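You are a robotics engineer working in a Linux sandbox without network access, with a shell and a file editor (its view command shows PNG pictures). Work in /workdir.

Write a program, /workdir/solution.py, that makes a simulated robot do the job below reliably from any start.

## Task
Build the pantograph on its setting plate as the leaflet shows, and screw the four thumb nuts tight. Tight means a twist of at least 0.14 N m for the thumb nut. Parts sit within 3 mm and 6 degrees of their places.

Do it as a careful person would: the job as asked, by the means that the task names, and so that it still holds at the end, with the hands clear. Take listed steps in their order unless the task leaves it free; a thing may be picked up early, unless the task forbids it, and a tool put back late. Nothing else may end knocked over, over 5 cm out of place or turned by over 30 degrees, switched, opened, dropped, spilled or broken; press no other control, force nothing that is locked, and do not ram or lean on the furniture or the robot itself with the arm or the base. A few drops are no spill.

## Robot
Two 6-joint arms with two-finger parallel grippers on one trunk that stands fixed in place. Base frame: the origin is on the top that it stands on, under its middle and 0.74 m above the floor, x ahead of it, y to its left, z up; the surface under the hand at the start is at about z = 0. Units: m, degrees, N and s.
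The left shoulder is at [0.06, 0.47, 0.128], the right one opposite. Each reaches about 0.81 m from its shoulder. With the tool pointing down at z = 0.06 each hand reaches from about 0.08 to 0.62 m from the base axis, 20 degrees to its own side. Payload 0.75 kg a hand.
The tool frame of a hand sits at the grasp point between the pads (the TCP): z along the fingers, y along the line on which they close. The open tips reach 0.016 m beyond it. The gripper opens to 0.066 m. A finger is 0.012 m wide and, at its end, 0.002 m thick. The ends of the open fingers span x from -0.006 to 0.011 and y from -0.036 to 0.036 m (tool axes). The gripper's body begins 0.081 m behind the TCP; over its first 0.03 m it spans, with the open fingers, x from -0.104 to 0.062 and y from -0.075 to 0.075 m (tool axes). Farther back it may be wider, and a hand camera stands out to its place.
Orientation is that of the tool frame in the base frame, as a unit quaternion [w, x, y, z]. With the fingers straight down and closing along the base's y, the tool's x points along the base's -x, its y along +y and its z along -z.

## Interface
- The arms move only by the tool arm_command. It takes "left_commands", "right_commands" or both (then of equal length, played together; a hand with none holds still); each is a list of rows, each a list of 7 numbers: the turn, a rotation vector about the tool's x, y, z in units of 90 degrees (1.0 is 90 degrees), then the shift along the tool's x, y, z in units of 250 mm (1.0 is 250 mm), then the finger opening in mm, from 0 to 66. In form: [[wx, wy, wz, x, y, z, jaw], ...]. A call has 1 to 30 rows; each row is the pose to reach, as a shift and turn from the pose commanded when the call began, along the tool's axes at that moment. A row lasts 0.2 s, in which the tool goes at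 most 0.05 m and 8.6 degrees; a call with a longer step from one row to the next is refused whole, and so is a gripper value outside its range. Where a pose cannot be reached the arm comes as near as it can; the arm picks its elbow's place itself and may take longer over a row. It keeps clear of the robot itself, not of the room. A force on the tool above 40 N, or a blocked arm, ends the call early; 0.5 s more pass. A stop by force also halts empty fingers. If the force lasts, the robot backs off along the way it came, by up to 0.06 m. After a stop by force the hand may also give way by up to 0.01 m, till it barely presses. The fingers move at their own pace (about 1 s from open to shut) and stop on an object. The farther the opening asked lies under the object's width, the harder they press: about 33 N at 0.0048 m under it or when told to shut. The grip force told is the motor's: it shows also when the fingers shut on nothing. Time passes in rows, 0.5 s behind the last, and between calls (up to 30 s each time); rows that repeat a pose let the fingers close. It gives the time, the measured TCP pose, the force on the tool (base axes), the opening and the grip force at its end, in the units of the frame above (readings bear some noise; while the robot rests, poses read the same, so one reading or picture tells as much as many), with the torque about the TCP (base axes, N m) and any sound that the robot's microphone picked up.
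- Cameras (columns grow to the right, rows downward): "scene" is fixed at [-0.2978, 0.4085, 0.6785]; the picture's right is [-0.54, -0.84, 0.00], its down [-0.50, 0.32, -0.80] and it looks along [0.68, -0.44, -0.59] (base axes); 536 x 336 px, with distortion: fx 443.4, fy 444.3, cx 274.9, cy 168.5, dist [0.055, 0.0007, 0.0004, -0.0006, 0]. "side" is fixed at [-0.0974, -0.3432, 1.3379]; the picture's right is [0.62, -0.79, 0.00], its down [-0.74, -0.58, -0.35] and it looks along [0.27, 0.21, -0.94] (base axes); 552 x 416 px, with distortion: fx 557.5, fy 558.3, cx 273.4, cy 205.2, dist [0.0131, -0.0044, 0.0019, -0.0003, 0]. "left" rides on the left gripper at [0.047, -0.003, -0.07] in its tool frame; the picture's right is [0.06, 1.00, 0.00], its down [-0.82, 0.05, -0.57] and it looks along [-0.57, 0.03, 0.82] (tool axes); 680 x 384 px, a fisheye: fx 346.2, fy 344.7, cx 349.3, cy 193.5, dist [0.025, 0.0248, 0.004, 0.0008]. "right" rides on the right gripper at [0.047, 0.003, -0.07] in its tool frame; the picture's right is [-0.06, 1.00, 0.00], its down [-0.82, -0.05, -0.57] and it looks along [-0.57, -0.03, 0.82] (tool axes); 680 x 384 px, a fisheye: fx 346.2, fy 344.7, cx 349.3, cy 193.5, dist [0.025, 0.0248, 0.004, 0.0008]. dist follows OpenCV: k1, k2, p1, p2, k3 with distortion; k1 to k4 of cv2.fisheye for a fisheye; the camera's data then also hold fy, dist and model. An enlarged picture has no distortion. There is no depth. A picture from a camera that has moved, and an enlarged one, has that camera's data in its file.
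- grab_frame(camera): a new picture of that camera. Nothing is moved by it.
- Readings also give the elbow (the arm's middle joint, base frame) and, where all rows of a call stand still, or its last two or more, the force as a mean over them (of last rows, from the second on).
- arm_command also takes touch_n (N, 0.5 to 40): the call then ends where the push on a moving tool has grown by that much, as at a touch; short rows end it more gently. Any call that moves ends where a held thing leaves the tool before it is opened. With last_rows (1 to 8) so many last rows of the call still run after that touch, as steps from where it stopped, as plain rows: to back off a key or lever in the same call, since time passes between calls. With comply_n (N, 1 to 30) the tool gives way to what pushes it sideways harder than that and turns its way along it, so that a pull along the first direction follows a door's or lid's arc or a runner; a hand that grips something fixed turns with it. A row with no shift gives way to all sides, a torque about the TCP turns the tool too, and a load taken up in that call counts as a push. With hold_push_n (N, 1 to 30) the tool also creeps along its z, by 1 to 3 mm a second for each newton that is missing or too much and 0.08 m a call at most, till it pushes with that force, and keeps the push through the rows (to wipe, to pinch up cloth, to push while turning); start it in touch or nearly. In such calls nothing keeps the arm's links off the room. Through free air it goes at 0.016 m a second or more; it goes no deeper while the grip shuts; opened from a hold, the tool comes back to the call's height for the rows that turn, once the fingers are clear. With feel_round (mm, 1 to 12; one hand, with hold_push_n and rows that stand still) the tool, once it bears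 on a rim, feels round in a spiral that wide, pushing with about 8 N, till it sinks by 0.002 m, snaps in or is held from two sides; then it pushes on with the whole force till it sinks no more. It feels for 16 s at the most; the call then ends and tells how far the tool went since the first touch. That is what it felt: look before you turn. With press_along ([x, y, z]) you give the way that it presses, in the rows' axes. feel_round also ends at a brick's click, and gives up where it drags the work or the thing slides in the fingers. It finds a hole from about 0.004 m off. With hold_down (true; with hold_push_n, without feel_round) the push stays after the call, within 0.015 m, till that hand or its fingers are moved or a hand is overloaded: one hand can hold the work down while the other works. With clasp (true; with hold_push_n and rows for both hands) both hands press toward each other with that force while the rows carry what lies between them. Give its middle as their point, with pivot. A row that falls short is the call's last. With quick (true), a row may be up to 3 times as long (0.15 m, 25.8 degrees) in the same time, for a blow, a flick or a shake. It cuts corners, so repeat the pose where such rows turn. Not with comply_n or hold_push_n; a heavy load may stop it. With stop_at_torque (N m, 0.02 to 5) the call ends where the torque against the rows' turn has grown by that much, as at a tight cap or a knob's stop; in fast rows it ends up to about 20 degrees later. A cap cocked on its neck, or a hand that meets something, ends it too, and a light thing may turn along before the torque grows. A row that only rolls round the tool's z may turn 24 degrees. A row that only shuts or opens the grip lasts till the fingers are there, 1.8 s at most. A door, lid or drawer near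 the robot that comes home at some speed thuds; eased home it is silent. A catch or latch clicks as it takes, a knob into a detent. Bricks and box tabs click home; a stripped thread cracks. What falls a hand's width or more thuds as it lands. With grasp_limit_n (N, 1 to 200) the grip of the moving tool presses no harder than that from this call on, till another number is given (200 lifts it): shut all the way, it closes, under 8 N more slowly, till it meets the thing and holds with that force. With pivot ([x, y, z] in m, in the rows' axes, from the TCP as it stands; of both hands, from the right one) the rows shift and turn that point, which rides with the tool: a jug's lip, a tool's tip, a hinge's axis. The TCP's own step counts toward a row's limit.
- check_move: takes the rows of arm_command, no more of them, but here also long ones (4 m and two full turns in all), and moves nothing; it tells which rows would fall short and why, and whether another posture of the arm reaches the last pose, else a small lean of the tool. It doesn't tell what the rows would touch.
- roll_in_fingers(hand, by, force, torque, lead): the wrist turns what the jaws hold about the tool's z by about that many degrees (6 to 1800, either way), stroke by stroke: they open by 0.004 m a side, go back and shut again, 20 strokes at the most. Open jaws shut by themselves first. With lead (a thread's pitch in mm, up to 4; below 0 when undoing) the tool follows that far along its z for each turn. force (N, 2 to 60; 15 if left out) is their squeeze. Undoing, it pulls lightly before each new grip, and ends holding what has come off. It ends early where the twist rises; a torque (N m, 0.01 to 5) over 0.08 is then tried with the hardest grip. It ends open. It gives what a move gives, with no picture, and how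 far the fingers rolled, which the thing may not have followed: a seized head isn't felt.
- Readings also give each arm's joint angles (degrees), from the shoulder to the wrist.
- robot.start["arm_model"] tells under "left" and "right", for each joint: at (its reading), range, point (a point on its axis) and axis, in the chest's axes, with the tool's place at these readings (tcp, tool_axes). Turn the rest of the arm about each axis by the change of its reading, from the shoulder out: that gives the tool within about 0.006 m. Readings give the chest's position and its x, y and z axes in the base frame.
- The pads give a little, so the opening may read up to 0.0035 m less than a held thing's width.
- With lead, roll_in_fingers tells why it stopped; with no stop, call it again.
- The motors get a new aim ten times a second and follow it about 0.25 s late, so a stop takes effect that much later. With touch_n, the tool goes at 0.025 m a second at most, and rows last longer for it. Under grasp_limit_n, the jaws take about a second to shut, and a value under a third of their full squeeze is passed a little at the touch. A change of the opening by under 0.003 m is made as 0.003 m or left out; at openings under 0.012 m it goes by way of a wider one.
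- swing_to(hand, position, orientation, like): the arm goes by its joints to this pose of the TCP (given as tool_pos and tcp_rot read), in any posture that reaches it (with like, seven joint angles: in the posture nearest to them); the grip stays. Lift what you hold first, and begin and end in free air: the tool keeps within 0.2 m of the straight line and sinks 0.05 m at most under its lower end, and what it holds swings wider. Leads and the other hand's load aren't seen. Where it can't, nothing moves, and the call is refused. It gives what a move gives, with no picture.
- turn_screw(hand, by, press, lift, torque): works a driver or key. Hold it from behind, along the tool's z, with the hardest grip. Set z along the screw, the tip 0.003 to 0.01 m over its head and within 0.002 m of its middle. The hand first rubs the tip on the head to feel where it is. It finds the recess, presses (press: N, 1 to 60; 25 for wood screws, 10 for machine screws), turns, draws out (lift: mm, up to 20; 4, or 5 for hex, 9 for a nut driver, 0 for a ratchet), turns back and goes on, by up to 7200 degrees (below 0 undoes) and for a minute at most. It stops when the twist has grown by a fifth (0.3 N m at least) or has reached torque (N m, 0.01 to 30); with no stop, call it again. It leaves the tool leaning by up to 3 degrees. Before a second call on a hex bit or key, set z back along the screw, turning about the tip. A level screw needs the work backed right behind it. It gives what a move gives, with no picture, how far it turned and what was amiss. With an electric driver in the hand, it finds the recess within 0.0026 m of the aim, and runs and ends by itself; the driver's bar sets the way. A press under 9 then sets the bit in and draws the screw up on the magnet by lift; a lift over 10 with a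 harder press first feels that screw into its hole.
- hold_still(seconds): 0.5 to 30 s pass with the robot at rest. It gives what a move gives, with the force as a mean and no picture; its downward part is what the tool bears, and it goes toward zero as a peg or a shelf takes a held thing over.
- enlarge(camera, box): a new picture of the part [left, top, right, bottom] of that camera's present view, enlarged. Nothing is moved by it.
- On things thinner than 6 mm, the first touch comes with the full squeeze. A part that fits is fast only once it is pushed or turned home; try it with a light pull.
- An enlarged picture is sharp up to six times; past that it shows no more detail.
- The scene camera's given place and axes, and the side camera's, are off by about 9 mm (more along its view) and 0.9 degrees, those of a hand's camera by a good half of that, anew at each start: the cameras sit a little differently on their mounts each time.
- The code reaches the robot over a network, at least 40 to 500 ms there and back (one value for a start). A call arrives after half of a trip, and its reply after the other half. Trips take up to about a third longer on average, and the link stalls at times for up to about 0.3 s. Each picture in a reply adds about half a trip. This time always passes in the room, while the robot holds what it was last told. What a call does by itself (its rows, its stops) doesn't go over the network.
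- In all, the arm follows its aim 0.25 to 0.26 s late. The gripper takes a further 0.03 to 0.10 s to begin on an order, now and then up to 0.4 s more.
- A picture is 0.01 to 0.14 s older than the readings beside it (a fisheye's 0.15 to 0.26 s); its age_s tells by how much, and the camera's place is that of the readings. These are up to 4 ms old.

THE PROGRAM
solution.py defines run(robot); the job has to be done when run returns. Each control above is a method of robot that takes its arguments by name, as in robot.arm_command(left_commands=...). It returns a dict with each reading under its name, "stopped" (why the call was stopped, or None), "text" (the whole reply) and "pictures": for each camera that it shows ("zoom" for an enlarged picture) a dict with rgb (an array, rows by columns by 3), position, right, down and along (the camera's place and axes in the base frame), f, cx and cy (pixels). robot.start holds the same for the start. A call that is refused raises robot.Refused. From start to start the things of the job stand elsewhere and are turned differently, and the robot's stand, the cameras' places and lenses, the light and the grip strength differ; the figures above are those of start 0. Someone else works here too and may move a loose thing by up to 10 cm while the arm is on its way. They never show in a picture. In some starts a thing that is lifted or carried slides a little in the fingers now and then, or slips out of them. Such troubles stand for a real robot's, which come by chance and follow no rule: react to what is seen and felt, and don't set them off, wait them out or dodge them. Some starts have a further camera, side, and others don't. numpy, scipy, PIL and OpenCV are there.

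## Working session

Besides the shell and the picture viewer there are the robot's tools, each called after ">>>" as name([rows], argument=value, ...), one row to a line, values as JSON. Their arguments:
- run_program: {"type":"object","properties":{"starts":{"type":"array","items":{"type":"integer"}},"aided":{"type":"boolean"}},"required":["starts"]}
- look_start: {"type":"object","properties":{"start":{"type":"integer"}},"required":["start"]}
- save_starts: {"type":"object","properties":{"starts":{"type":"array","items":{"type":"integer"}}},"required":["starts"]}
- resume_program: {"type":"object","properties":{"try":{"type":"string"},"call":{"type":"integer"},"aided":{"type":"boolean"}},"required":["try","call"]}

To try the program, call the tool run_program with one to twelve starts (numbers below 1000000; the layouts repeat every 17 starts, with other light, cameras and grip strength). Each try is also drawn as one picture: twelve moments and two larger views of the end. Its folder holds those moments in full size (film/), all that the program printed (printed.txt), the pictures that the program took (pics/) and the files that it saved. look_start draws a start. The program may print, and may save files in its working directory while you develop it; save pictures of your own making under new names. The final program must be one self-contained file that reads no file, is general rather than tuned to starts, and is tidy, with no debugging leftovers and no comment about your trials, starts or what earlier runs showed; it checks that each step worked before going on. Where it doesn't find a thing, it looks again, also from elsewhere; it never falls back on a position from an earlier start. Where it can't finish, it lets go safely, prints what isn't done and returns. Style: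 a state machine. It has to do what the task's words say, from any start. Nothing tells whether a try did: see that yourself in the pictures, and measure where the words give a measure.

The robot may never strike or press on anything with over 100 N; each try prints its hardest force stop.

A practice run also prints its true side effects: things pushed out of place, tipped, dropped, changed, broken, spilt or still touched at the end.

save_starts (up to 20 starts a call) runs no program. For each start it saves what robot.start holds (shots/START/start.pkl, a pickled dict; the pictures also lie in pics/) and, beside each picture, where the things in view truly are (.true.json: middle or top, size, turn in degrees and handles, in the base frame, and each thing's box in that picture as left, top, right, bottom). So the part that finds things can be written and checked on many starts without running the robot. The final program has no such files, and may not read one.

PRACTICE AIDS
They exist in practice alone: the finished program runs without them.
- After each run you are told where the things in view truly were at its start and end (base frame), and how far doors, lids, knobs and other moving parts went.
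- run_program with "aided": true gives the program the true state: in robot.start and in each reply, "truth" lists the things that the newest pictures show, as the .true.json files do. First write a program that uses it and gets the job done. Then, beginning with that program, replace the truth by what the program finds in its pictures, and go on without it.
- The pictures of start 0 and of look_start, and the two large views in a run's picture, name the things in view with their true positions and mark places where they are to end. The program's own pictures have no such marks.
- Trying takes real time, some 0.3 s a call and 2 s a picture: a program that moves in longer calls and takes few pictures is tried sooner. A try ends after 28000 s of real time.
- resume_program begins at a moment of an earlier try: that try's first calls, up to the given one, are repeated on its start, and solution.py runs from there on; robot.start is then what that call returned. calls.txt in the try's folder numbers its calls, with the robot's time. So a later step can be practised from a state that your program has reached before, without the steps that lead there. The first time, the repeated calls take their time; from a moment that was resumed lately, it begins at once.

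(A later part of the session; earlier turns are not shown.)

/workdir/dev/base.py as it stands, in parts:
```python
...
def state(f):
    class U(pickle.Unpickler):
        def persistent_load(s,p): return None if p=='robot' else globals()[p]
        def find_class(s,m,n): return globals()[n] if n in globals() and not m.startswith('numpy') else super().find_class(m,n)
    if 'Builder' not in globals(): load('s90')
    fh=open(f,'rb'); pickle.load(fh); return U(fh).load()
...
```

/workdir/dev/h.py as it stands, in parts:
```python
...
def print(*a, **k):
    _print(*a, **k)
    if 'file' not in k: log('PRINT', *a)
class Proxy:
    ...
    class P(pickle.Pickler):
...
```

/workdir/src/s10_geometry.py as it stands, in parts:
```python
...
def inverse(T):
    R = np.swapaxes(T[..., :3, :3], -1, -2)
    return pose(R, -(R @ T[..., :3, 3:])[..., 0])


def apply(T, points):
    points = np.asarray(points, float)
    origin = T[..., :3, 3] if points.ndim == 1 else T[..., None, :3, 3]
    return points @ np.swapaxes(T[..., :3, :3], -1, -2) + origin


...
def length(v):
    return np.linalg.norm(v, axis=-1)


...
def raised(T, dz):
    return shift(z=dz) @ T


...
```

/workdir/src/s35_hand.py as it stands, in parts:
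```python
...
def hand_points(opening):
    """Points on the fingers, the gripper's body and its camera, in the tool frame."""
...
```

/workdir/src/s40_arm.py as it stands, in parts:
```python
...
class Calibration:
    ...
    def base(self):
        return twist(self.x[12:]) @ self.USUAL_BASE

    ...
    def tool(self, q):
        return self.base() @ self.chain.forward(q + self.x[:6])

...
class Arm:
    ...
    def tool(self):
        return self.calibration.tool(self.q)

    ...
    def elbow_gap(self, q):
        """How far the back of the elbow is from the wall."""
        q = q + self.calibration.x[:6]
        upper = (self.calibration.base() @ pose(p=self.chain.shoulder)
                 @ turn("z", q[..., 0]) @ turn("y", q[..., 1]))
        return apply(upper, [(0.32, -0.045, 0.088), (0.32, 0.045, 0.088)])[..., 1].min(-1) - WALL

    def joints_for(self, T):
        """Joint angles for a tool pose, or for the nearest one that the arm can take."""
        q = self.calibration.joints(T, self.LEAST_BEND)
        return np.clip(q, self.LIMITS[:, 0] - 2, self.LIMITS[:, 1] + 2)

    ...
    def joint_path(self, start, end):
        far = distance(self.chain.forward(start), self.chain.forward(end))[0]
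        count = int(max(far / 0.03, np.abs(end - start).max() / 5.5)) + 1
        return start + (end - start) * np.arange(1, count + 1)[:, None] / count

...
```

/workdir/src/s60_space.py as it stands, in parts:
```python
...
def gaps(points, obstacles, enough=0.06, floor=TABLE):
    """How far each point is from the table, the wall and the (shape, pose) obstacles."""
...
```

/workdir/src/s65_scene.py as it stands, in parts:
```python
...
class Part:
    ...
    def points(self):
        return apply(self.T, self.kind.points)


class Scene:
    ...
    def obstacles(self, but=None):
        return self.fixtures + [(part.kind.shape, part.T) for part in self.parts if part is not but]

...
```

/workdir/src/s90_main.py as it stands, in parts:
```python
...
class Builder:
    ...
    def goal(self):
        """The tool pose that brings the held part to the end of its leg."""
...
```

```bash
cd /workdir; cat src/s45*.py src/s50*.py; cat dev/base.py; cat sm lg
```

```text
# ---------------------------------------------------------------- finding the plate

# Tool places (x, y toward the arm's own side, z) with yaw, pitch and sway for calibrating an arm.
TOUR = ((-0.07, 0.04, 0.24, 0, 15, 0), (-0.12, 0.06, 0.11, -10, -12, 0),
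        (-0.05, 0.23, 0.15, -80, -20, 0), (-0.04, 0.09, 0.13, -55, 10, 22),
        (0.02, 0.07, 0.13, -150, 15, 0), (-0.03, 0.04, 0.12, -70, 0, -22),
        (-0.03, 0.02, 0.14, 70, 15, 0), (-0.01, 0.04, 0.065, -20, 10, 0))


def sight_setting(arm, view, others=(), doubt=0):
    """Fit plate and board in a picture and, if that is borne out, calibrate the arm further by it.

    doubt is 2 when their place is unknown, 1 when the camera's is still rough, else 0.
    """
    starts = [np.eye(4)]
    if doubt == 2:
        places = [shift(x, y) for x in (-0.05, 0.05) for y in (-0.08, 0.0, 0.08)]
        starts = [best_pose(view, SETTING, scatter(T, T, spread((2, 2, 9), (30, 35, 8)), 2000), 30) for T in places]
    fits = []
    for T in starts:
        if doubt:
            T = best_pose(view, SETTING, scatter(T, view.pose, spread(2.5, 8), 2000), 20)
            T = best_pose(view, SETTING, scatter(T, view.pose, spread(1.0, 4), 1000), 10)
        fits.append(fit_shape([view], SETTING, T, (12, 12, 8, 6, 4, 3, 2, 2)[0 if doubt else 3:], others,
                              (T, view.pose, spread(1.0, 4) * (5 if doubt else 1))))
    fit = max(fits, key=lambda fit: fit.merit)
    if fit.support < 0.65 or fit.count < 80:
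        return False
    arm.calibration.add("plate", view.q, view, fit)
    return True


def sight_fingers(arm):
    """Fit the open fingers, seen against the plate, to learn how the camera sits to them."""
    shape = fingers_shape(arm.width)
    corners = np.vstack([finger_outline(arm.width + 0.016, side)[1:6] for side in (-1, 1)])
    view = arm.look(apply(arm.tool, corners))
    view.hidden[:] = 0
    T = best_pose(view, shape, scatter(arm.tool, arm.tool, spread(0.5, 2.5), 2000), 10)
    fit = fit_shape([view], shape, T, (8, 6, 4, 3, 2, 2), prior=(T, np.eye(4), spread(1.5, 5)))
    if fit.support > 0.7:
        arm.calibration.add("fingers", arm.q, view, fit)
    return fit.support > 0.7


def calibrate(arm, first_stop):
    """Take an arm's camera round the plate; gives the pictures, each with its true pose."""
    side, views, sightings = arm.side, [], arm.calibration.sightings
    for x, y, z, yaw, pitch, sway in TOUR:
        T = hand_down((x, side * y, z), side * yaw, pitch, side * sway)
        arm.swing(T if views else first_stop @ T)
        views.append(arm.look())
        known = len(sightings["plate"])
        if not sight_setting(arm, views[-1], doubt=(known < 1) + (known < 5)) and not known:
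            raise Mishap(f"the {arm.name} camera does not see the plate")
    if not sight_fingers(arm):
        arm.swing(hand_down((-0.02, side * 0.06, 0.07), side * 20, 10))
        if not sight_fingers(arm):
            raise Mishap(f"the {arm.name} camera does not see its fingers")
    for index, view in enumerate(views):
        arm.update(view)
        sightings["plate"] = [row for row in sightings["plate"] if row[0] is not view.q]
        sight_setting(arm, view)
    if len(sightings["plate"]) < 6:
        raise Mishap(f"the {arm.name} camera saw the plate too seldom")
    return [arm.update(view) for view in views]


def find_leaflet(views):
    """Pose of the foot of the leaflet, which leans behind the board, by its outline."""
    shape, whiter = Shape(12 * MM), (-0.55, -0.15, 0.82)
    shape.mark_line((-16, -210, 2), (-16, 210, 2), (1, 0, 0), whiter, 25 * MM)
    for side in (-1, 1):
        for end, look in (((170, 210 * side, 2), whiter), ((90, 210 * side, 180), LIGHTER)):
            shape.mark_line((0, 210 * side, 2), end, (0, -side, 0), look)
    rows = shape.edges(UP)

    def best(poses, mrad):
        return poses[sum(score_poses(view, poses, rows, pixels(view, mrad), 0.1) for view in views).argmax()]

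    x, y = np.meshgrid(np.arange(0.175, 0.24, 0.008), np.arange(-0.2, 0.2, 0.005))
    T = best(shift(x.ravel(), y.ravel(), TABLE), 20)
    return best(scatter(T, T, spread((0, 0, 1.2), (4, 4, 0)), 500), 10)
# ---------------------------------------------------------------- finding loose parts

def ground(points):
    """Height of the plate, board or table under these places."""
    x, y = np.abs(points[..., 0]), np.abs(points[..., 1])
    return np.where((x < 0.11) & (y < 0.175), 0, np.where((x < 0.15) & (y < 0.41), BOARD, TABLE))


def disc(diameter):
    return cv2.getStructuringElement(cv2.MORPH_ELLIPSE, (diameter, diameter))


def ground_map(view, cell):
    """A grid of places on the ground, their pixel places, and which of them the picture shows."""
    x, y = np.meshgrid(np.arange(-0.39, 0.33, cell), np.arange(-0.63, 0.63, cell), indexing="ij")
    points = np.stack([x, y, x], -1)
    points[..., 2] = ground(points)
    uv = view.project(points)
    return points, uv, view.shows(uv) & (angle_between(view.pose[:3, 3] - points, UP) < 52)


def board_tint(view):
    """Log red over blue of the board, against which this camera's colours are judged."""
    points, uv, seen = ground_map(view, 6 * MM)
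    colour = sample(view.log_colour(1), uv)[seen & (points[..., 2] == BOARD)]
    return np.median(colour[:, 0] - colour[:, 2])


def notice(view, kind, known):
    """Places of blobs of a post's or nut's colour and size that no known (shape, pose) explains."""
    cell = 1.5 * MM
    points, uv, seen = ground_map(view, cell)
    colour = sample(view.log_colour(pixels(view, 2)), uv)
    warmth, light = colour[..., 0] - colour[..., 2] - view.tint, colour[..., 2].copy()
    for level, share in ((0, 0.6), (BOARD, 1.0), (TABLE, 0.65)):
        region = seen & (points[..., 2] == level)
        if region.any():
            light[region] -= np.percentile(light[region], 65) + np.log(share)
    if kind is NUT:
        mask = (warmth > 0.62) | ((light > 0.6) & (points[..., 2] == BOARD))
    else:
        mask = (light < -0.1) & (warmth > 0.02) & (warmth < 0.36) & (3 * warmth - light > 0.42)
    mask = cv2.morphologyEx((mask & seen).astype(np.uint8), cv2.MORPH_OPEN, disc(2))
    mask = fill_holes(cv2.morphologyEx(mask, cv2.MORPH_CLOSE, disc(5)))
    cells = np.nonzero(mask)
    for shape, T in known:
        back = inverse(T)
        mask[cells] &= ~shape.covers(apply(back, points[cells]), apply(back, view.pose[:3, 3]), 1.5 * MM)
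    depth = cv2.distanceTransform(mask, cv2.DIST_L2, 5) * cell
    places = []
    while depth.max() > 5 * MM:
        peak = np.unravel_index(depth.argmax(), depth.shape)
        away = length(points[..., :2] - points[peak][:2])
        if depth[peak] < 20 * MM:
            ray = uv[(away < 16 * MM) & (depth > 0.6 * depth[peak])].mean(0)
            places.append(view.on_level(ray, points[peak][2] + kind.middle[2]))
        depth[away < max(24 * MM, 2 * depth[peak])] = 0
    return places


def fill_holes(mask):
    outlines, _ = cv2.findContours(mask, cv2.RETR_EXTERNAL, cv2.CHAIN_APPROX_SIMPLE)
    return cv2.drawContours(mask, outlines, -1, 1, cv2.FILLED)


def recognise(view, kind, point, count):
    """The best (score, pose) pairs of a post or nut near a point, from all ways that it may lie."""
    eye = view.pose[:3, 3]
    far = length(point - eye)
    frame = pose(turn_onto(UP, point - eye), point)
    half, reach, bins = 50, 13, 16
    grid = np.stack(np.meshgrid(*[np.arange(-half, half + 1) * MM] * 2, [0.0]), -1)[:, :, 0]
    uv = view.project(apply(frame, grid))
    patch = sample(view.log_colour(pixels(view, 0.6 * MM / far * 1000)), uv)
    looks = np.array([ANY, BLACKER, YELLOWER, DARKER])
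    dx, dy = (cv2.Sobel(patch, cv2.CV_32F, *order) / 3 for order in ((1, 0), (0, 1)))
    turns = np.arange(bins)[:, None, None, None] * 2 * np.pi / bins
    steps = dx * np.cos(turns) + dy * np.sin(turns)
    across = length(np.roll(steps, bins // 4, 0))
    strength = edge_strength(0 * steps, 0 * steps, steps, looks[:, None, None, None]) - 0.7 * across
    strength = np.tanh(np.maximum(strength, 0) / 0.2).reshape(-1, *patch.shape[:2])
    maps = np.array([np.where(view.shows(uv), (m + cv2.dilate(m, disc(3))) / 2, 0.2) for m in strength])
    windows = np.lib.stride_tricks.sliding_window_view(maps, (2 * reach + 1,) * 2, (1, 2))
    found = []
    for tilt in np.arange(0, 181, 10):
        sector = 360 / len(kind.likes)
        for side in np.linspace(0, sector, int(sector * np.sin(np.radians(tilt)) / 12) + 1, endpoint=False):
            facing = turn("y", 180 - tilt) @ turn("z", side) @ pose(p=-kind.middle)
            rows = kind.shape.edges(apply(inverse(facing), [0, 0, -far]))
            size, rows = len(rows), rows[::len(rows) // 80 + 1]
            look = length(rows[:, None, 9:] - looks).argmin(1)
            poses = turn("z", np.arange(0, 360, 10)) @ facing
            places, normals = project_edges(Pinhole(far), poses, rows)
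            ij = np.clip(np.rint(places / MM).astype(int) + half - reach, 0, 2 * (half - reach))
            which = look * bins + np.rint(heading(normals) / 360 * bins).astype(int) % bins
            scores = windows[which, ij[..., 1], ij[..., 0]].mean(1)
            scores = (scores - 0.45) * np.sqrt(size)
            scores[apply(frame @ poses, kind.points)[..., 2].min(1) < point[2] - 0.02] = -np.inf
            roll, y, x = np.unravel_index(scores.argmax(), scores.shape)
            found.append((scores.max(), frame @ shift((x - reach) * MM, (y - reach) * MM) @ poses[roll]))
    return sorted(found, key=lambda pair: -pair[0])[:count]


class Pinhole:
    """A camera on the z axis, this far before the origin, that draws at full size there."""

    def __init__(self, far):
        self.far = far

    def project(self, points):
        return points[..., :2] * self.far / (self.far + points[..., 2:])


def hovering(kind, T):
    """How far a part's lowest place is over the ground; below zero it would be sunk into it."""
    points = apply(T, kind.points)
    return min(SETTING.gap(points).min(), points[:, 2].min() - TABLE)


def at_rest(kind, T):
    """T laid flat on the ground, if it nearly lies so."""
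    floors = (T @ kind.likes[:, None] @ inverse(kind.rests)).reshape(-1, 4, 4)
    floor, middle = floors[floors[:, 2, 2].argmax()], apply(T, kind.middle)
    level = pose(turn_onto(floor[:3, 2], UP), middle) @ pose(p=-middle)
    foot = (level @ floor)[:3, 3]
    flat = raised(level @ T, ground(foot) - foot[2])
    alike = angle_between(floor[:3, 2], UP) < 6 and abs(ground(foot) - foot[2]) < 2.5 * MM
    return flat if alike and hovering(kind, flat) > -0.5 * MM else T


def locate(views, kind, point, others):
    """The fit of a post or nut near a point that pictures from two sides bear out best."""
    def merit(fit):
        return fit.merit - 6 * max(-hovering(kind, fit.T) / MM - 1.5, 0)

    trials = []
    for view, other in (views, views[::-1]):
        for _, T in recognise(view, kind, point, 8):
            ray = unit(apply(T, kind.middle) - view.pose[:3, 3])
            poses = pose(p=np.outer(np.r_[0, -21:22:1.5] * MM, ray)) @ T
            trials.append(fit_shape(views, kind.shape, best_pose(other, kind.shape, poses, 8), (8, 6, 4), others))
    fits = [fit_shape(views, kind.shape, fit.T, (4, 3, 3, 3), others) for fit in sorted(trials, key=merit)[-5:]]
    return max(fits, key=merit)


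def notice_holes(view):
    """Pixel places of dark round spots with wood all round them."""
    cell = 1.25 * MM
    points = ground_map(view, cell)[0]
    points[..., 2] = RAILS + 7 * MM
    uv = view.project(points)
    colour = sample(view.log_colour(0.8), uv)
    red = np.where(view.shows(uv), colour[..., 0], 0).astype(np.float32)
    ring = np.zeros((11, 11), np.uint8)
    cv2.circle(ring, (5, 5), 5, 1)
    warmth = cv2.erode(colour[..., 0] - colour[..., 2] - np.float32(view.tint), ring)
    depth = cv2.erode(red, ring) - cv2.blur(red, (3, 3))
    peaks = (depth > 0.12) & (depth >= cv2.dilate(depth, disc(13))) & (warmth > 0.1) & (red > 0)
    return uv[peaks][np.argsort(-depth[peaks])[:25]]


def fit_bar(views, kind, T, others, scales=(12, 8, 6, 4, 3, 3)):
    return fit_shape(views, kind.shape, T, scales, others, (T, np.eye(4), spread((1.0, 6, 6), 12)))


def overlap(kind, T, other, place):
    """Whether two bars would lie along each other."""
    inside = other.shape.gap(apply(inverse(place) @ T, kind.points)) < 8 * MM
    return inside.mean() > 0.35


def find_bars(views, others):
    """(kind, pose) of all bars that the pictures show, found by their pairs of holes."""
    holes = [(view, notice_holes(view)) for view in views]
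    guesses = []
    for level in (17 * MM, 6 * MM, -8 * MM):
        points = np.vstack([view.on_level(uv, level) for view, uv in holes])
        for i, j in np.argwhere(np.abs(length(points[:, None] - points) - 0.1125) < 6 * MM):
            middle = pose(p=(points[i] + points[j]) / 2) @ turn("z", heading(points[j] - points[i]))
            guesses += [(kind, middle @ shift(-(kind.holes[0] + 56.25) * MM, 0, -7 * MM)) for kind in BARS]
    fits = []
    for kind in BARS:
        poses = np.array([T for other, T in guesses if other is kind]).reshape(-1, 4, 4)
        if not len(poses):
            continue
        rows = kind.shape.edges(UP)[::2]
        scores = sum(score_poses(view, poses, rows, pixels(view, 7)) for view in views)
        for _ in range(8):
            T = poses[scores.argmax()]
            fits.append((kind, fit_bar(views, kind, T, others)))
            scores[(length(poses[:, :3, 3] - T[:3, 3]) < 0.02) & (poses[:, :3, 0] @ T[:3, 0] > 0.98)] = 0
    bars = []
    for kind, fit in sorted(fits, key=lambda pair: (0.6 - pair[1].support) * pair[1].count):
        if fit.support > 0.62 and not any(overlap(kind, fit.T, *bar) or overlap(*bar, kind, fit.T) for bar in bars):
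            bars.append((kind, fit.T))
    return bars
import numpy as np, cv2, glob, pickle, json, time, os, sys, copy
from scipy.spatial.transform import Rotation
from scipy.optimize import least_squares
np.set_printoptions(precision=2,suppress=True,linewidth=200)
def load(*names):
    for n in names:
        f=glob.glob(f'/workdir/src/{n}*.py')[0]; exec(compile(open(f).read(),f,'exec'),globals())
load(*[os.path.basename(f)[:3] for f in sorted(glob.glob('/workdir/src/s[0-8]*.py'))])
def pic(view,z=1,g=.7):
    im=(255*(view.rgb[:,:,::-1]/255.)**g).astype(np.uint8)
    if z!=1: im=cv2.resize(im,None,fx=z,fy=z,interpolation=cv2.INTER_CUBIC)
    return np.ascontiguousarray(im)
def draw(view,shape,T,others=(),im=None,col=(0,255,0),z=1,r=14):
    if im is None: im=pic(view,z)
    rows=visible_edges(view,shape,T,others); uv,n=project_edges(view,T,rows)
    for p,ok in zip(uv,view.shows(uv)):
        if ok: cv2.circle(im,tuple(int(round(((a+.5)*z-.5)*16)) for a in p),r,col,-1,cv2.LINE_AA,4)
    return im
def sheet(ims,cols,size=None,f='/workdir/tmp/a.png'):
    if size: ims=[cv2.resize(i,size,interpolation=cv2.INTER_AREA) for i in ims]
    ims=list(ims)+[np.zeros_like(ims[0])]*(-len(ims)%cols)
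    cv2.imwrite(f,np.vstack([np.hstack(ims[i:i+cols]) for i in range(0,len(ims),cols)]))
def label(im,t,y=16,s=.5): cv2.putText(im,t,(4,y),0,s,(0,0,0),3); cv2.putText(im,t,(4,y),0,s,(255,255,255),1); return im
class Fake:
    def __init__(s,n=0): s.start=pickle.load(open(f'/workdir/shots/{n}/start.pkl','rb'))
def unstrip(d):
    v=View.__new__(View); v.__dict__.update(d); v.blurred={}; return v
def dataset(path):
    d=pickle.load(open(f'/workdir/runs/{path}/log.pkl','rb'))
    for e in d['log']:
        v=unstrip(e['view']); v.rgb=cv2.imdecode(v.rgb,1); v.hidden=np.zeros(v.rgb.shape[:2],np.uint8); e['v']=v
    return d
def calibrated(path):
    d=dataset(path); r=pickle.load(open(f'/workdir/runs/{path}/recal.pkl','rb')); d['W']=r['W']
    for e,(P,T) in zip(d['log'],r['poses']):
        e['v'].pose=P; e['tool']=T
        for s in (-1,1): e['v'].hide(apply(T,finger_outline(e['width'],s)),.006)
    return d
SETS=['010_start52','010_start70','011_start34','011_start88','011_start142','011_start161','011_start236']
def state(f):
    class U(pickle.Unpickler):
        def persistent_load(s,p): return None if p=='robot' else globals()[p]
        def find_class(s,m,n): return globals()[n] if n in globals() and not m.startswith('numpy') else super().find_class(m,n)
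    if 'Builder' not in globals(): load('s90')
    fh=open(f,'rb'); pickle.load(fh); return U(fh).load()
def views_of(f):
    d=pickle.load(open(f,'rb')); vs=[]
    for e in d['views']:
        v=unstrip(e); v.rgb=cv2.imdecode(v.rgb,1); v.hidden=np.unpackbits(v.hidden)[:v.rgb.shape[0]*v.rgb.shape[1]].reshape(v.rgb.shape[:2]); vs.append(v)
    d['views']=vs; return d
def plot(series,title='',size=(300,260)):
    im=np.full((size[1],size[0],3),255,np.uint8); X=np.concatenate([s[0] for s in series]); Y=np.concatenate([s[1] for s in series])
    x0,x1=np.percentile(X,[1,99]); y0,y1=np.percentile(Y,[1,99]); x0-=.05*(x1-x0); x1+=.05*(x1-x0); y0-=.05*(y1-y0); y1+=.05*(y1-y0)
    f=lambda x,y:(int(30+(x-x0)/(x1-x0+1e-9)*(size[0]-35)),int(size[1]-16-(y-y0)/(y1-y0+1e-9)*(size[1]-32)))
    st=lambda r:min([s for s in (.01,.02,.05,.1,.2,.5,1,2,5,10,20,50,100,200,500) if r/s<8]+[1000])
    for x in np.arange(np.ceil(x0/st(x1-x0)),x1/st(x1-x0))*st(x1-x0): cv2.line(im,f(x,y0),f(x,y1),(120,)*3 if x==0 else (220,)*3); cv2.putText(im,'%.3g'%x,(f(x,y0)[0]-10,size[1]-3),0,.33,(0,0,0))
    for y in np.arange(np.ceil(y0/st(y1-y0)),y1/st(y1-y0))*st(y1-y0): cv2.line(im,f(x0,y),f(x1,y),(120,)*3 if y==0 else (220,)*3); cv2.putText(im,'%.3g'%y,(0,f(x0,y)[1]+3),0,.33,(0,0,0))
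    for (xs,ys),c in zip(series,((255,0,0),(0,0,255),(0,150,0),(200,0,200),(0,150,200))):
        for x,y in zip(xs,ys): cv2.circle(im,f(x,y),1,c,-1)
    cv2.putText(im,title,(30,11),0,.42,(0,0,0)); return im
#!/usr/bin/env python3
# short summary of dev logs: ./sm PREFIX
import sys,glob,re
pre=sys.argv[1] if len(sys.argv)>1 else sorted(glob.glob('/workdir/runs/*'))[-1].split('/')[-1][:3]
for d in sorted(glob.glob(f'/workdir/runs/{pre}*')):
    print('==',d.split('/')[-1]); out=[]; job=None; line=''
    try: L=open(d+'/log.txt').read().split('\n')
    except OSError: continue
    for l in L:
        m=re.match(r'\[ *(\d+) #(\d+)\] (.*)',l)
        if not m: continue
        t,c,r=m.groups(); w=r.split()
        m2=re.match(r'(\w+) (.*) (left|right) w ',r)
        if m2 and not r.startswith('PRINT'):
            st,j,a=m2.groups()
            if j!=job: out.append(line); job=j; line=f'#{c} {j}:'
            line+={'inspect':' I','pick':' P','carry':'','seat':' S','verify':' V','choose':'','search':f' search#{c}','set_down':' down','reach_nut':' R','run_down':'.','tighten':'T','recover':'','survey':f' survey#{c}'}.get(st,' '+st); state=st
        elif w[0]=='PRINT': line+=f' <#{c} '+' '.join(w[1:])[:75]+'>'
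        elif w[0] in('SOUND','REFUSED'): line+=f' <#{c} {r[:60]}>'
        elif w[0] in('locate','fit_bar') or (w[0]=='refit' and (state=='verify' or float(w[w.index('sup')+1])<.65)): line+=w[w.index('sup')+1][1:]
        elif w[0]=='plan': line+=' '+w[w.index('part')-1][0]+w[w.index('lean')+1]
        elif w[0]=='sink' and state=='seat': line+='s'
        elif w[0]=='draw': line+='('+w[-1].split('/')[0]+')'
        elif w[0]=='end;': line+=f' END {t}s'
    print('\n'.join(x[:int(sys.argv[2]) if len(sys.argv)>2 else 420] for x in out[1:]+[line]))
#!/bin/bash
# show the dev log of the newest run (or of runs/$1*)
d=$(ls -d /workdir/runs/${1}*/ | tail -1); cut -c1-${2:-210} ${d}log.txt | sed 's/  */ /g'
```

```bash
cd /workdir; cat dev/x.py; ./lg 034 200 | head -70; ./lg 033 200 | head -40
```

```text
def taus(a):
    L = DEV.last; T = a.chain.forward(a.q); J = []
    for i in range(6):
        D = a.chain.forward(a.q + np.eye(6)[i] * 1e-3); J.append(np.r_[rotvec(D[:3, :3] @ T[:3, :3].T), (D - T)[:3, 3]] / np.radians(1e-3))
    return np.array(J) @ np.r_[L[a.name + '_torque'], L[a.name + '_contact_force']]
def test(b):
    a = b.use(b.arms[1]); a.jaw = .036
    for bend in (20, 30):
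        p = np.r_[b.part.middle[:2], .07]; Ts = hand_down(p, heading(p - a.shoulder), -np.arange(0, 20, .2))
        T = Ts[(a.calibration.joints(Ts)[:, 2] > bend).argmax()] @ turn('z', -150)
        travel(a, raised(T, .02), b.scene.obstacles()); q = a.joints_for(T); st = q + a.lag(q)[0]
        out = []
        def rep(t): out.append('%s z%.1f q%.2f,%.2f t%.1f,%.1f' % (t, (a.tool - T)[2, 3] * 1e3, *(a.q - q)[1:3], *taus(a)[1:3]))
        def flush(): log(bend, ' | '.join(out)); out.clear()
        for i in range(4): a.aim_joints(st); rep('sw')
        flush()
        for i in range(4): a.play([a.aim] * 2); rep('st')
        flush()
        for k in range(5):
            a.aim_joints(st); rep('back'); a.set_jaw(.024, 20); rep('jaw'); a.roll(300, 14, .3); rep('roll'); a.aim_joints(np.r_[st[:5], a.q[5]]); rep('sw'); a.set_jaw(.036); rep('jaw'); flush()
        for k in range(3):
            a.aim_joints(st); rep('back'); a.aim_joints(st + [0, 0, 0, 0, 0, 300]); rep('fwd')
        flush()
Builder.test = test; DEV.first = 'test'
[ 828 #542] restored /workdir/runs/032_start3/state_0542_reach_nut.pkl key (0, 0.2)
[ 828 #542] test nut B right w 65.9
[ 843 #549] 20 sw z-8.8 q1.63,-1.47 t-1.8,-4.4 | sw z-9.3 q1.42,-0.99 t-1.4,-4.2 | sw z-9.3 q1.42,-0.99 t-1.8,-4.4 | sw z-9.3 q1.42,-0.99 t-1.3,-4.1
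[ 847 #553] 20 st z-9.3 q1.42,-0.99 t-1.5,-4.2 | st z-9.3 q1.42,-0.99 t-1.3,-4.1 | st z-9.3 q1.42,-0.99 t-1.9,-4.5 | st z-9.3 q1.42,-0.99 t-1.4,-4.0
[ 854 #556] roll [ 1.1 -0.6 21.2] -> [ 0.3 -0.4 23.5] by 294 w 24.1 24.1 g 0.0 Mz 0.06 0.0 
[ 856 #558] 20 back z-9.3 q1.42,-0.99 t-1.9,-4.4 | jaw z-8.8 q0.73,0.27 t-1.3,-4.2 | roll z-6.5 q0.70,-0.12 t-0.7,-3.3 | sw z-6.6 q0.69,-0.09 t1.8,1.5 | jaw z-8.3 q0.82,-0.00 t2.5,1.6
[ 868 #561] roll [ 0.4 -1.1 21.8] -> [ 1.2 0.6 32. ] by 294 w 24.1 24.1 g 0.0 Mz 0.04 -0.01 
[ 870 #563] 20 back z-8.3 q0.68,0.26 t2.4,1.7 | jaw z-8.2 q0.61,0.37 t-0.1,-1.7 | roll z2.0 q0.44,-1.23 t2.1,3.0 | sw z0.0 q0.58,-1.12 t-1.6,-2.7 | jaw z1.1 q0.17,-0.53 t2.6,3.5
[ 881 #566] roll [ 0.9 -0.2 23.7] -> [ 0.2 -0.1 27.2] by 294 w 23.7 23.7 g 0.0 Mz -0.02 0.02 
[ 883 #568] 20 back z-3.0 q0.27,0.05 t0.9,0.4 | jaw z-6.3 q0.41,0.40 t-1.9,-4.0 | roll z-2.8 q0.26,0.02 t-1.0,-2.5 | sw z-5.2 q0.46,0.10 t-1.6,-3.8 | jaw z-5.7 q0.27,0.56 t-1.1,-3.6
[ 894 #571] roll [ 1.2 -0. 24.3] -> [ 0.4 -0.1 25.3] by 294 w 23.7 23.7 g 0.0 Mz -0.01 0.04 
[ 896 #573] 20 back z-3.6 q0.34,0.03 t-1.6,-2.9 | jaw z-5.7 q0.33,0.45 t-1.7,-3.9 | roll z-4.7 q0.24,0.43 t-1.7,-3.6 | sw z-5.7 q0.33,0.45 t-1.9,-4.0 | jaw z-5.7 q0.33,0.45 t-0.3,-2.3
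[ 907 #576] roll [ 0.7 -0.2 23.9] -> [ 1. -0.5 26.2] by 294 w 23.7 23.7 g 0.2 Mz -0.02 -0.01 
[ 909 #578] 20 back z-3.4 q0.13,0.40 t1.4,1.4 | jaw z-6.1 q0.20,0.77 t1.3,0.2 | roll z-3.8 q0.34,0.06 t1.2,0.8 | sw z-3.8 q0.19,0.35 t1.1,0.1 | jaw z-5.8 q0.49,0.14 t-1.4,-3.7
[ 937 #584] 20 back z-2.4 q0.20,0.05 t1.7,1.6 | fwd z-4.8 q0.26,0.40 t-0.0,-1.4 | back z-1.3 q0.40,-0.52 t-1.5,-2.9 | fwd z-3.0 q0.45,-0.30 t-1.5,-3.2 | back z-3.4 q0.08,0.49 t1.5,1.6 | fwd z-3.3 q0.
[ 955 #592] 30 sw z-4.5 q0.45,-0.00 t-1.2,-3.6 | sw z-4.8 q0.45,0.05 t-1.0,-3.5 | sw z-4.8 q0.45,0.05 t-1.9,-4.2 | sw z-4.8 q0.45,0.05 t-1.2,-3.9
[ 960 #596] 30 st z-4.8 q0.45,0.05 t-1.6,-4.0 | st z-4.8 q0.45,0.05 t-1.5,-3.9 | st z-4.8 q0.45,0.05 t-1.7,-4.0 | st z-4.8 q0.45,0.05 t-1.9,-4.1
[ 967 #599] roll [ 0.9 -0. 21.3] -> [ 0.4 0.1 22. ] by 294 w 24.1 24.1 g 0.1 Mz 0.0 -0.02 
[ 969 #601] 30 back z-4.8 q0.45,0.05 t-1.9,-4.3 | jaw z-8.8 q0.53,0.62 t1.5,-0.1 | roll z-8.1 q0.52,0.50 t0.2,-1.8 | sw z-8.1 q0.52,0.51 t-0.6,-2.3 | jaw z-8.6 q0.61,0.44 t-1.5,-4.5
[ 980 #604] roll [ 0.9 -0. 24.6] -> [ 0.9 0.5 22.7] by 294 w 24.1 24.1 g 0.1 Mz 0.01 0.02 
[ 982 #606] 30 back z-5.4 q0.40,0.24 t1.4,0.9 | jaw z-5.5 q0.50,0.04 t2.1,1.7 | roll z-7.4 q0.62,0.20 t0.6,-0.6 | sw z-7.3 q0.58,0.25 t2.6,2.2 | jaw z-6.8 q0.48,0.32 t2.6,2.3
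[ 993 #609] roll [ 1.1 0.7 23.4] -> [ 1.4 1. 25.6] by 294 w 24.1 24.1 g 0.1 Mz 0.06 0.0 
[ 995 #611] 30 back z-6.7 q0.47,0.36 t-1.7,-4.3 | jaw z-6.7 q0.45,0.39 t-0.1,-2.2 | roll z-4.4 q0.42,0.04 t0.2,-1.1 | sw z-4.8 q0.50,-0.04 t-1.5,-3.6 | jaw z-5.0 q0.52,-0.04 t-1.5,-4.0
[ 1006 #614] roll [ 0.6 0. 24.9] -> [ 0.8 0.1 25. ] by 294 w 23.7 23.7 g 0.0 Mz -0.03 0.01 
[ 1008 #616] 30 back z-5.2 q0.38,0.22 t1.7,2.0 | jaw z-5.2 q0.36,0.26 t0.9,0.1 | roll z-5.1 q0.47,0.03 t1.8,1.7 | sw z-5.1 q0.48,0.03 t0.5,-0.3 | jaw z-5.1 q0.49,0.00 t0.7,0.2
[ 1019 #619] roll [ 1.9 1.4 25.1] -> [ 1.6 1.4 25.1] by 293 w 23.7 23.7 g 0.0 Mz -0.01 0.04 
[ 1021 #621] 30 back z-4.5 q0.62,-0.35 t-1.2,-3.0 | jaw z-5.0 q0.57,-0.14 t-1.2,-3.8 | roll z-5.0 q0.55,-0.11 t-0.9,-3.1 | sw z-7.0 q0.47,0.42 t-1.5,-4.3 | jaw z-7.0 q0.44,0.47 t0.3,-1.7
[ 1050 #627] 30 back z-5.0 q0.53,-0.10 t2.8,2.3 | fwd z-6.0 q0.43,0.31 t1.1,-0.4 | back z-7.5 q0.54,0.37 t-1.9,-4.4 | fwd z-4.6 q0.53,-0.18 t3.0,2.7 | back z-6.3 q0.38,0.46 t-1.1,-3.5 | fwd z-5.2 q0.5
[ 1050 #627] PRINT Not done: nut B, nut D, nut A
[ 1050 #627] end; cpu 1
[ 954 #551] restored /workdir/runs/032_start2/state_0551_run_down.pkl key (0, 0.0)
[ 954 #551] test nut B left w 35.5
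[ 954 #551] q [-52.13 -23.3 20.57 -0.38 91.55 155.29] stance [ -51.95 -24.6 20.07 -0.44 91.58 -151.97] tip [-0.4 0. 1.9]
[ 959 #552] q [ -51.95 -23.69 21. -0.5 91.19 -151.62] tip [0.9 0.6 3.6] time_s: 959.0
left_tool_pos: [0.4192, 0.0082, 0.0653]
left_tcp_rot: [0.007, 0.764, -0.645, 0.012]
left_contact_force: [-5.3, 7.6, -3.2]
left_torque: [-0.23, -0.11, -0.06]
left_grip_width: 0.0355
left_grip_force: 0.1
left_joint angles: [52.0, 55.1, 0.0, 32.1, 0.5, 91.2, 151.7]
left_elbow: [0.233, 0.249, 0.251]
right_tool_pos: [0.3018, -0.5016, 0.2534]
right_tcp_rot: [0.009, -0.004, 1.0, 0.006]
right_contact_force: [6.5, -1.1, 2.6]
right_torque: [-0.13, -0.23, -0.05]
right_grip_width: 0.0652
right_grip_force: 0.1
right_joint angles: [-8.2, -22.2, 0.0, 107.4, 0.9, 94.0, -8.5]
right_elbow: [0.0031, -0.462, 0.428]
chest position: [0.0, 0.0, 0.1279]
chest axes: [[1.0, 0.0, 0.0], [0.0, 1.0, 0.0], [0.0, 0.0, 1.0]]
[ 959 #552] PRINT Not done: nut B, nut D, nut A
[ 959 #552] end; cpu 0
```

```bash
cd /workdir; for s in 2 3; do echo == $s; grep -n "nut B" runs/032_start$s/log.txt | head -1; awk '/nut B/{f=1} f' runs/032_start$s/log.txt | grep -E "roll|sink|settle|draw|PRINT" | cut -c1-170 | sed 's/  */ /g' | head -24; done; echo == 1;  awk '/nut C/{f=1} /nut D/{f=0} f' runs/032_start1/log.txt | grep -E "roll|draw|PRINT" | cut -c1-170 | sed 's/  */ /g' | head -24
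```

```text
== 2
211:[  857 #489] inspect nut B right w 65.6
[ 879 #500] settle 0.9,-0.1,2.3 j2 94 rot [ 0.06 -0.2 0.06] F [1.3, -0.2, 3.3]
[ 883 #504] sink 0.3,-0.6,9.0 0.8,-0.2,5.8 0.8,-0.4,2.4 1.0,-0.3,0.1 j2 95 rot [ 0.02 -0.22 0.13] F [1.6, 0.3, 3.5]
[ 897 #515] settle -0.2,-0.8,1.1 1.6,-0.5,0.7 -0.4,-0.5,-1.3 j2 29 rot [-0.11 0.01 -0.24] F [3.1, 3.2, 2.9]
[ 900 #518] sink -0.7,0.5,2.8 0.0,0.8,2.9 0.3,1.3,2.8 j2 30 rot [ 0.32 -0.28 -0.21] F [6.1, 9.6, 11.9]
[ 907 #525] settle 1.4,-1.2,1.9 -0.4,-0.1,0.9 j2 31 rot [0.24 0.32 0.16] F [0.7, 1.5, 3.6]
[ 909 #527] sink 0.0,0.3,4.6 -0.1,0.4,0.6 j2 32 rot [0.2 0.17 0.11] F [5.8, 6.7, 6.8]
[ 938 #542] settle -0.6,0.5,-2.7 0.0,-0.6,3.9 j2 19 rot [-0.01 -0.45 0.08] F [0.7, -0.9, 2.9]
[ 941 #545] sink 1.1,1.2,12.0 0.6,0.5,5.9 0.3,0.9,-0.8 j2 20 rot [1.04 0.32 0.12] F [6.8, -8.8, 1.8]
[ 951 #549] roll [0.3 1.1 4.4] -> [ 0.4 -1.1 3.6] by 307 w 23.5 23.5 g 17.7 Mz 0.0 0.05 
[ 959 #553] PRINT run_down: the nut is not seen on its stud
[ 967 #557] PRINT verify: the plate is not where it was
[ 970 #560] PRINT verify: the plate is not where it was
[ 972 #563] PRINT verify: the plate is not where it was
[ 975 #566] PRINT verify: the plate is not where it was
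[ 978 #569] PRINT verify: the plate is not where it was
[ 981 #572] PRINT verify: the plate is not where it was
[ 984 #575] PRINT verify: the plate is not where it was
[ 987 #578] PRINT verify: the plate is not where it was
[ 990 #581] PRINT verify: the plate is not where it was
[ 993 #584] PRINT verify: the plate is not where it was
[ 996 #587] PRINT verify: the plate is not where it was
[ 999 #590] PRINT verify: the plate is not where it was
[ 1002 #593] PRINT verify: the plate is not where it was
[ 1005 #596] PRINT verify: the plate is not where it was
== 3
230:[  784 #508] inspect nut B right w 65.9
[ 799 #519] settle 0.7,1.3,1.6 0.5,0.4,0.5 j2 140 rot [-0.06 -0.02 -0.12] F [1.1, 0.2, 3.7]
[ 803 #523] sink 0.2,-0.0,8.3 0.3,0.1,3.9 0.6,0.4,0.9 0.5,0.1,-0.6 j2 141 rot [-0.16 -0.18 0.04] F [1.2, 0.5, 4.7]
[ 817 #533] settle 0.5,-0.5,-1.3 0.3,-0.5,2.1 j2 30 rot [ 0.07 -0.03 -0.12] F [1.8, 1.7, 2.7]
[ 819 #536] sink -0.0,0.1,6.4 -0.2,0.1,2.4 0.1,0.5,0.1 j2 31 rot [-0.04 -0.07 -0.08] F [7.1, 8.4, 9.0]
[ 844 #550] settle -0.2,-1.4,-8.4 -0.0,-0.5,2.3 j2 16 rot [ 0.32 -0. 0.13] F [4.1, 5.5, 2.9]
[ 849 #556] sink 1.0,-0.3,18.2 0.4,-0.1,14.3 0.4,-0.0,7.9 0.6,0.1,3.6 1.0,0.8,0.8 0.2,-0.5,-5.1 j2 20 rot [-0.43 0.34 0.12] F [7.5, 9.5, 2.3]
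[ 856 #564] settle 1.0,-0.5,1.4 -0.3,-0.1,1.1 j2 16 rot [-0.01 -0.06 0.28] F [0.7, 2.0, 2.4]
[ 860 #568] sink -0.2,-0.1,11.2 -0.7,-0.3,4.0 -0.5,-0.0,0.9 -0.3,0.0,-0.4 j2 19 rot [-0.41 0.22 0.34] F [6.1, 6.1, 2.6]
[ 868 #572] roll [ 0.2 -0.1 8.3] -> [-0.2 0.4 4.1] by 307 w 22.9 21.8 g 15.2 Mz -0.02 0.03 
[ 883 #584] settle 0.9,-0.9,1.8 0.0,0.7,0.9 0.4,-0.2,0.6 j2 16 rot [ 0.1 -0.04 -0.06] F [1.5, 1.5, 3.5]
[ 886 #587] sink 0.5,-0.1,9.7 0.0,-1.0,2.5 0.1,-0.8,-1.0 j2 19 rot [-0.54 0.32 -0.09] F [6.3, 9.0, 3.0]
[ 893 #595] settle 0.7,-1.1,0.6 0.6,0.3,1.5 j2 15 rot [ 0.12 -0.15 0.14] F [0.2, 0.2, 2.4]
[ 895 #598] sink 0.3,-0.2,8.2 0.3,-0.7,2.8 -0.6,-1.4,-4.5 j2 19 rot [-0.82 0.62 0.13] F [9.0, 12.2, 1.6]
[ 902 #606] settle 1.1,-0.4,2.1 -0.1,-0.4,0.6 j2 16 rot [-0.03 0.06 -0.09] F [2.2, 2.2, 3.1]
[ 905 #609] sink -0.1,0.2,12.5 -0.4,-0.3,5.8 -1.0,-0.9,-2.1 j2 19 rot [-0.69 0.53 0. ] F [-1.2, -2.5, -0.3]
[ 909 #613] roll [-0.6 -0.8 4. ] -> [ 0.6 -1. 0.8] by 5 MET w 22.6 23.3 g 19.4 Mz 0.03 -0.03 
[ 932 #636] draw [-0.2 -1. 2.7] -> [-1.4 1.3 3.9] 11:-0.00/23.3 23:0.02/23.3 35:0.02/23.3 47:-0.00/23.3 59:0.02/23.3 71:0.02/23.3 83:0.05/23.3 94:0.06/23.3 104:0.0
[ 944 #646] settle 0.7,-0.6,2.3 0.5,-0.2,0.3 j2 14 rot [ 0.07 0.19 -0.12] F [1.6, 1.7, 2.7]
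[ 946 #648] sink 0.0,-1.1,5.4 -0.4,-1.2,-1.3 j2 17 rot [-0.82 0.63 -0.04] F [7.8, 11.2, 2.4]
[ 954 #652] roll [-0.2 -0.5 4. ] -> [ 0.1 -0.3 3.5] by 307 w 22.6 21.8 g 14.7 Mz 0.02 0.05 
[ 967 #658] roll [-0.3 -1.3 5.2] -> [ 0.2 -1.3 7. ] by 197 MET w 22.6 21.8 g 15.6 Mz 0.01 -0.02 
[ 973 #662] PRINT tighten: the nut is not seen on its stud
[ 987 #670] PRINT verify: the nut B does not sit in its place
[ 996 #677] PRINT verify: the nut B does not sit in its place
== 1
[ 1231 #738] roll [-0.3 0.3 3.5] -> [0.2 0.5 3.8] by 307 w 21.7 21.7 g 17.9 Mz -0.06 0.08 
[ 1245 #744] roll [0.6 0.1 3.9] -> [-0.1 0.5 3.8] by 307 w 22.0 22.0 g 19.7 Mz 0.01 0.09 
[ 1260 #750] roll [0.1 0.4 3.8] -> [0.3 0.6 3.8] by 307 w 22.0 22.0 g 18.9 Mz -0.01 0.14 
[ 1277 #756] roll [ 0. -0.1 3.6] -> [0.6 0.8 3.9] by 308 w 22.0 22.0 g 18.8 Mz -0.01 0.0 
[ 1293 #762] roll [1.1 1.4 3.9] -> [-0.4 0.6 3.7] by 308 w 22.0 22.0 g 17.8 Mz 0.0 0.01 
[ 1308 #768] roll [0.1 0.6 3.9] -> [-0.2 -0. 4.1] by 307 w 23.2 23.2 g 19.7 Mz -0.01 0.0 
[ 1322 #774] roll [0.7 1. 4. ] -> [0.4 0.5 4. ] by 252 w 23.6 23.6 g 18.7 Mz 0.01 0.06 
[ 1338 #785] draw [0.6 0.3 3.9] -> [0.9 0.5 3.8] 11:0.04/21.7 23:0.02/21.7 34:0.15/21.7 40:0.22/21.7 43:0.25/21.7 45:0.29/21.7
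[ 1430 #843] roll [ 0.3 -0.4 2.3] -> [ 0.2 -0. 3.6] by 307 w 22.9 21.7 g 18.3 Mz -0.03 0.03 
[ 1445 #849] roll [-0.1 0.1 1.6] -> [0.1 0.6 3.9] by 307 w 21.7 21.7 g 18.7 Mz -0.01 0.06 
[ 1460 #855] roll [0.5 0.2 2.4] -> [0.7 0.5 3.6] by 308 w 22.9 22.0 g 18.7 Mz 0.01 0.03 
[ 1476 #861] roll [0.5 0.2 1.9] -> [0.1 0.9 1.2] by 308 w 22.0 22.0 g 18.9 Mz -0.01 0.05 
[ 1491 #867] roll [-0.1 -0.1 1.1] -> [0.1 0.3 2.8] by 308 w 22.9 21.7 g 19.1 Mz 0.0 0.05 
[ 1506 #873] roll [-0. 0.1 2.6] -> [0.2 0.6 2.4] by 307 w 22.9 22.0 g 19.3 Mz 0.0 0.01 
[ 1520 #879] roll [-0.7 0.6 2.7] -> [-0.1 0.7 2.8] by 252 w 23.2 22.9 g 17.9 Mz -0.02 0.06 
[ 1537 #891] draw [ 0. -0.6 3.8] -> [-1. 0.8 2.9] 12:0.05/22.9 22:0.10/22.9 31:0.02/21.7 42:0.16/21.7 48:0.22/21.7 50:0.25/21.7 53:0.28/21.7
```

```bash
cd /workdir; ls runs/032_start1/state_0{18,19,20,46,47}* | head -20; cat > dev/a19.py <<'E'
exec(open('/workdir/dev/base.py').read())
for f in sys.argv[1:]:
    b=state(f); arm=b.arm; depth=b.job.depth if b.leg.final else 0
    load=apply(inverse(b.grip), b.part.kind.points); T=raised(b.goal(), depth+.025); obstacles=b.scene.obstacles(b.part)
    hand = hand_points(max(arm.width, arm.jaw)); points = np.vstack([hand, load])
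    margin = np.r_[np.clip(0.02 - 0.15 * hand[:, 2], 0.018, 0.03), np.full(len(load), 0.016)]
    end = arm.joints_for(T); ends = np.array([arm.tool, arm.calibration.tool(end)])
    spare = (gaps(apply(ends, points), obstacles) - margin).min(-1); print(f,'q',arm.q,'end',end,'spare',spare*1e3,'pos',ends[:,:3,3]*1e3,'elbow',arm.elbow_gap(np.array([arm.q,end]))*1e3)
    ways = [[end]]
    for level in (0.075, 0.105, 0.15):
        up, over = (arm.joints_for(raised(P, max(level - P[2, 3], 0))) for P in (arm.tool, T))
        ways += [[up, over, end]]
        ways += [[up, (up + over) / 2 + draw * np.array([0, -1, 1.2, 0, -0.2, 0]), over, end] for draw in ( 10,)]
    for way in ways:
        path = np.vstack([np.vstack([arm.joint_path(a, b_), b_]) for a, b_ in zip([arm.q, *way], way)])[:-1]
        tools = arm.calibration.tool(path)
        away = length(tools[:, None, :3, 3] - ends[:, :3, 3])
        needed = np.minimum((spare + 0.3 * away).min(-1) - 0.006, 0)
        g=(gaps(apply(tools, points), obstacles) - margin); c=g.min(-1)-needed; i=c.argmin()
        print(len(way),'worst %.1f at %d/%d'%(c[i]*1e3,i,len(c)),'pt',points[g[i].argmin()]*1e3,apply(tools[i],points[g[i].argmin()])*1e3,'elbow %.1f'%(arm.elbow_gap(path[1:]).min()*1e3))
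E
python3 dev/a19.py runs/032_start1/state_0192_carry.pkl runs/032_start1/state_0469_carry.pkl
```

```text
runs/032_start1/state_0180_pick.pkl
runs/032_start1/state_0192_carry.pkl
runs/032_start1/state_0192_lower.pkl
runs/032_start1/state_0192_recover.pkl
runs/032_start1/state_0196_choose.pkl
runs/032_start1/state_0196_inspect.pkl
runs/032_start1/state_0203_pick.pkl
runs/032_start1/state_0469_carry.pkl
runs/032_start1/state_0469_lower.pkl
runs/032_start1/state_0469_recover.pkl
runs/032_start1/state_0473_choose.pkl
runs/032_start1/state_0473_inspect.pkl
runs/032_start1/state_0477_search.pkl
runs/032_start1/state_0479_choose.pkl
runs/032_start1/state_0479_inspect.pkl
runs/032_start1/state_0192_carry.pkl q [-23.4  -70.36 115.79  47.52  56.31  55.95] end [  72.49  -36.67   63.82   54.54   61.46 -103.7 ] spare [-9.46  4.03] pos [[  78.78 -445.71   28.64]
 [-262.76  115.82   27.31]] elbow [144.08 378.63]
1 worst -23.8 at 21/30 pt [ 62. -40. -81.] [  4.66 -79.78  35.43] elbow 141.8
3 worst -7.9 at 1/36 pt [ -40.   50. -230.] [  62.57 -629.46  226.56] elbow 147.6
4 worst -7.9 at 1/37 pt [ -40.   50. -230.] [  62.57 -629.46  226.56] elbow 149.0
3 worst -10.1 at 1/38 pt [ -40.   50. -230.] [  64.68 -630.16  230.35] elbow 148.9
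4 worst -10.1 at 1/39 pt [ -40.   50. -230.] [  64.68 -630.16  230.35] elbow 148.7
3 worst -11.4 at 2/42 pt [ -40.   50. -230.] [  68.32 -631.39  250.92] elbow 149.0
4 worst -11.4 at 2/43 pt [ -40.   50. -230.] [  68.32 -631.39  250.92] elbow 146.3
runs/032_start1/state_0469_carry.pkl q [-33.81 -66.98  93.9   -2.5   62.7  145.95] end [ -84.14  -24.79   26.61   -5.47   84.57 -144.3 ] spare [13.81 -6.99] pos [[  12.09  282.77   53.58]
 [-242.17 -101.07   27.45]] elbow [1070.43  874.11]
1 worst -19.0 at 46/53 pt [-129.63    9.     13.59] [-83.27   0.18  14.98] elbow 874.1
3 worst -7.0 at 55/59 pt [-40.  75. -81.] [-284.47  -24.34  153.16] elbow 867.6
4 worst -7.0 at 57/61 pt [-40.  75. -81.] [-284.47  -24.34  153.16] elbow 867.6
3 worst -10.9 at 55/60 pt [-40.  75. -81.] [-285.57  -16.9   183.15] elbow 871.9
4 worst -10.9 at 57/62 pt [-40.  75. -81.] [-285.57  -16.9   183.15] elbow 871.9
3 worst -22.3 at 57/64 pt [   0.   75. -115.] [-306.96  -32.07  264.73] elbow 874.1
4 worst -22.3 at 59/66 pt [   0.   75. -115.] [-306.96  -32.07  264.73] elbow 874.1
```

```bash
cd /workdir; ./sm 032 330
```

```text
== 032_start1
#0 : find_plate survey#48
#61 post B: I.78 r0 P Ss V.72
#96 post A: I.78 r5 P Ss V.70
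#135 post C: I.71 r0 P Ss V.76
#174 post D: I.77 r40 P.58 <#192 carry: no free way for the right arm> lower I.78 r40 P.56 <#218 carry: no free way for the right arm> lower I search#225 I.76 r40 P.63 <#242 carry: no free way for the right arm> lower I.89 r40 P <#264 carry: no free way for the right arm> lower I search#270 I.78 r50 P.57 <#288 carry: no free way
#334 long bar: I.92 l0 P Ss V.89
#379 short bar D-C: I.96 l5 P Ss V.98
#415 short bar A-D: I.92 l1 P Ss V.71
#453 pencil bar: I.92 l0 P <#469 carry: no free way for the left arm> lower I.20 search#477 I.94 l0 P <#495 carry: no free way for the left arm> lower I.95 l0 P <#518 carry: no free way for the left arm> lower I.31 search#526 I.92 l0 P <#549 carry: no free way for the left arm> lower I.43 search#559 I.90 l0 P <#577 carry: no fre
#681 nut C: I.88 r0 P Ss V.89 R........T(45:0.29) V.80
#792 nut B: I.88 r0 P Ss V.85 R........T(53:0.28) V.81
#899 nut D: I.92 r0 P.00 <#908 pick: the nut is no longer where it was> I search#912 I.89 r0 P Ss V.83 R........T(38:0.28) V.82
#1022 nut A: I.94 r8 P <#1032 REFUSED swing_to it found no way there; nothing moved> <#1035 pick: the right arm stopped: stopped (right hand): the arm was blocked (han> I.91 r8 P <#1048 REFUSED swing_to it found no way there; nothing moved> <#1051 pick: the right arm stopped: stopped (right hand): the arm was blocked (han> I.95 
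== 032_start2
#0 : find_plate survey#48
#69 post B: I.80 r10 P Ss V.69
#102 post A: I.74 r20 P Ss V.70
#136 post C: I.75 r0 P Ss V.71
#171 post D: I.82 r27 P Ss V.62
#216 long bar: I.95 l0 P Ss V.94
#260 short bar D-C: I.87 l0 P Ss V.93
#297 short bar A-D: I.95 l1 P Ss V.76
#335 pencil bar: I.91 l26 P Ss V.88
#374 nut C: I.91 r0 P Ss V.87 R........T(78:0.29) V.77
#489 nut B: I.92 r10 P Sss V.89 R...00 <#553 run_down: the nut is not seen on its stud> V <#557 verify: the plate is not where it was> V <#560 verify: the plate is not where it was> V <#563 verify: the plate is not where it was> V <#566 verify: the plate is not where it was> V <#569 verify: the plate is not where it was> V <#572
== 032_start3
#0 : find_plate survey#48
#59 post B: I.81 r5 P Ss V.72
#92 post A: I.78 r10 P Ss V.73
#125 post C: I.77 r0 P Ss V.70
#160 post D: I.74 r0 P Ss V.62
#198 long bar: I.92 l0 P Ss V.95
#238 short bar D-C: I.00 l0 P Ss V.93
#272 short bar A-D: I.88 l1 P Ss V.80
#309 pencil bar: I.91 l5 P down I.93 r4 P Ss V.86
#379 nut C: I.98 r0 P Ss V.82 R.... R.....T(96:0.30) V.80
#508 nut B: I.92 r5 P Ss V.90 R. R.. R. R. R.T(205:0.00)..50 R..T.40 <#662 tighten: the nut is not seen on its stud> V.87 <#670 verify: the nut B does not sit in its place> V.89 <#677 verify: the nut B does not sit in its place> V.87 <#684 verify: the nut B does not sit in its place> V.87 <#691 verify: the nut B does not sit in 
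== 032_start4
#0 : find_plate survey#49
#69 post B: I.75 r20 P Ss V.66
#103 post A: I.73 r20 P Sss V.77
#154 post C: I.92 <#159 inspect: no way to take the post to its place> I.80 <#167 inspect: no way to take the post to its place> I.92 <#174 inspect: no way to take the post to its place> I.78 <#183 inspect: no way to take the post to its place> I.67 <#190 inspect: no way to take the post to its place> I.72 <#198 inspect: no way 
```

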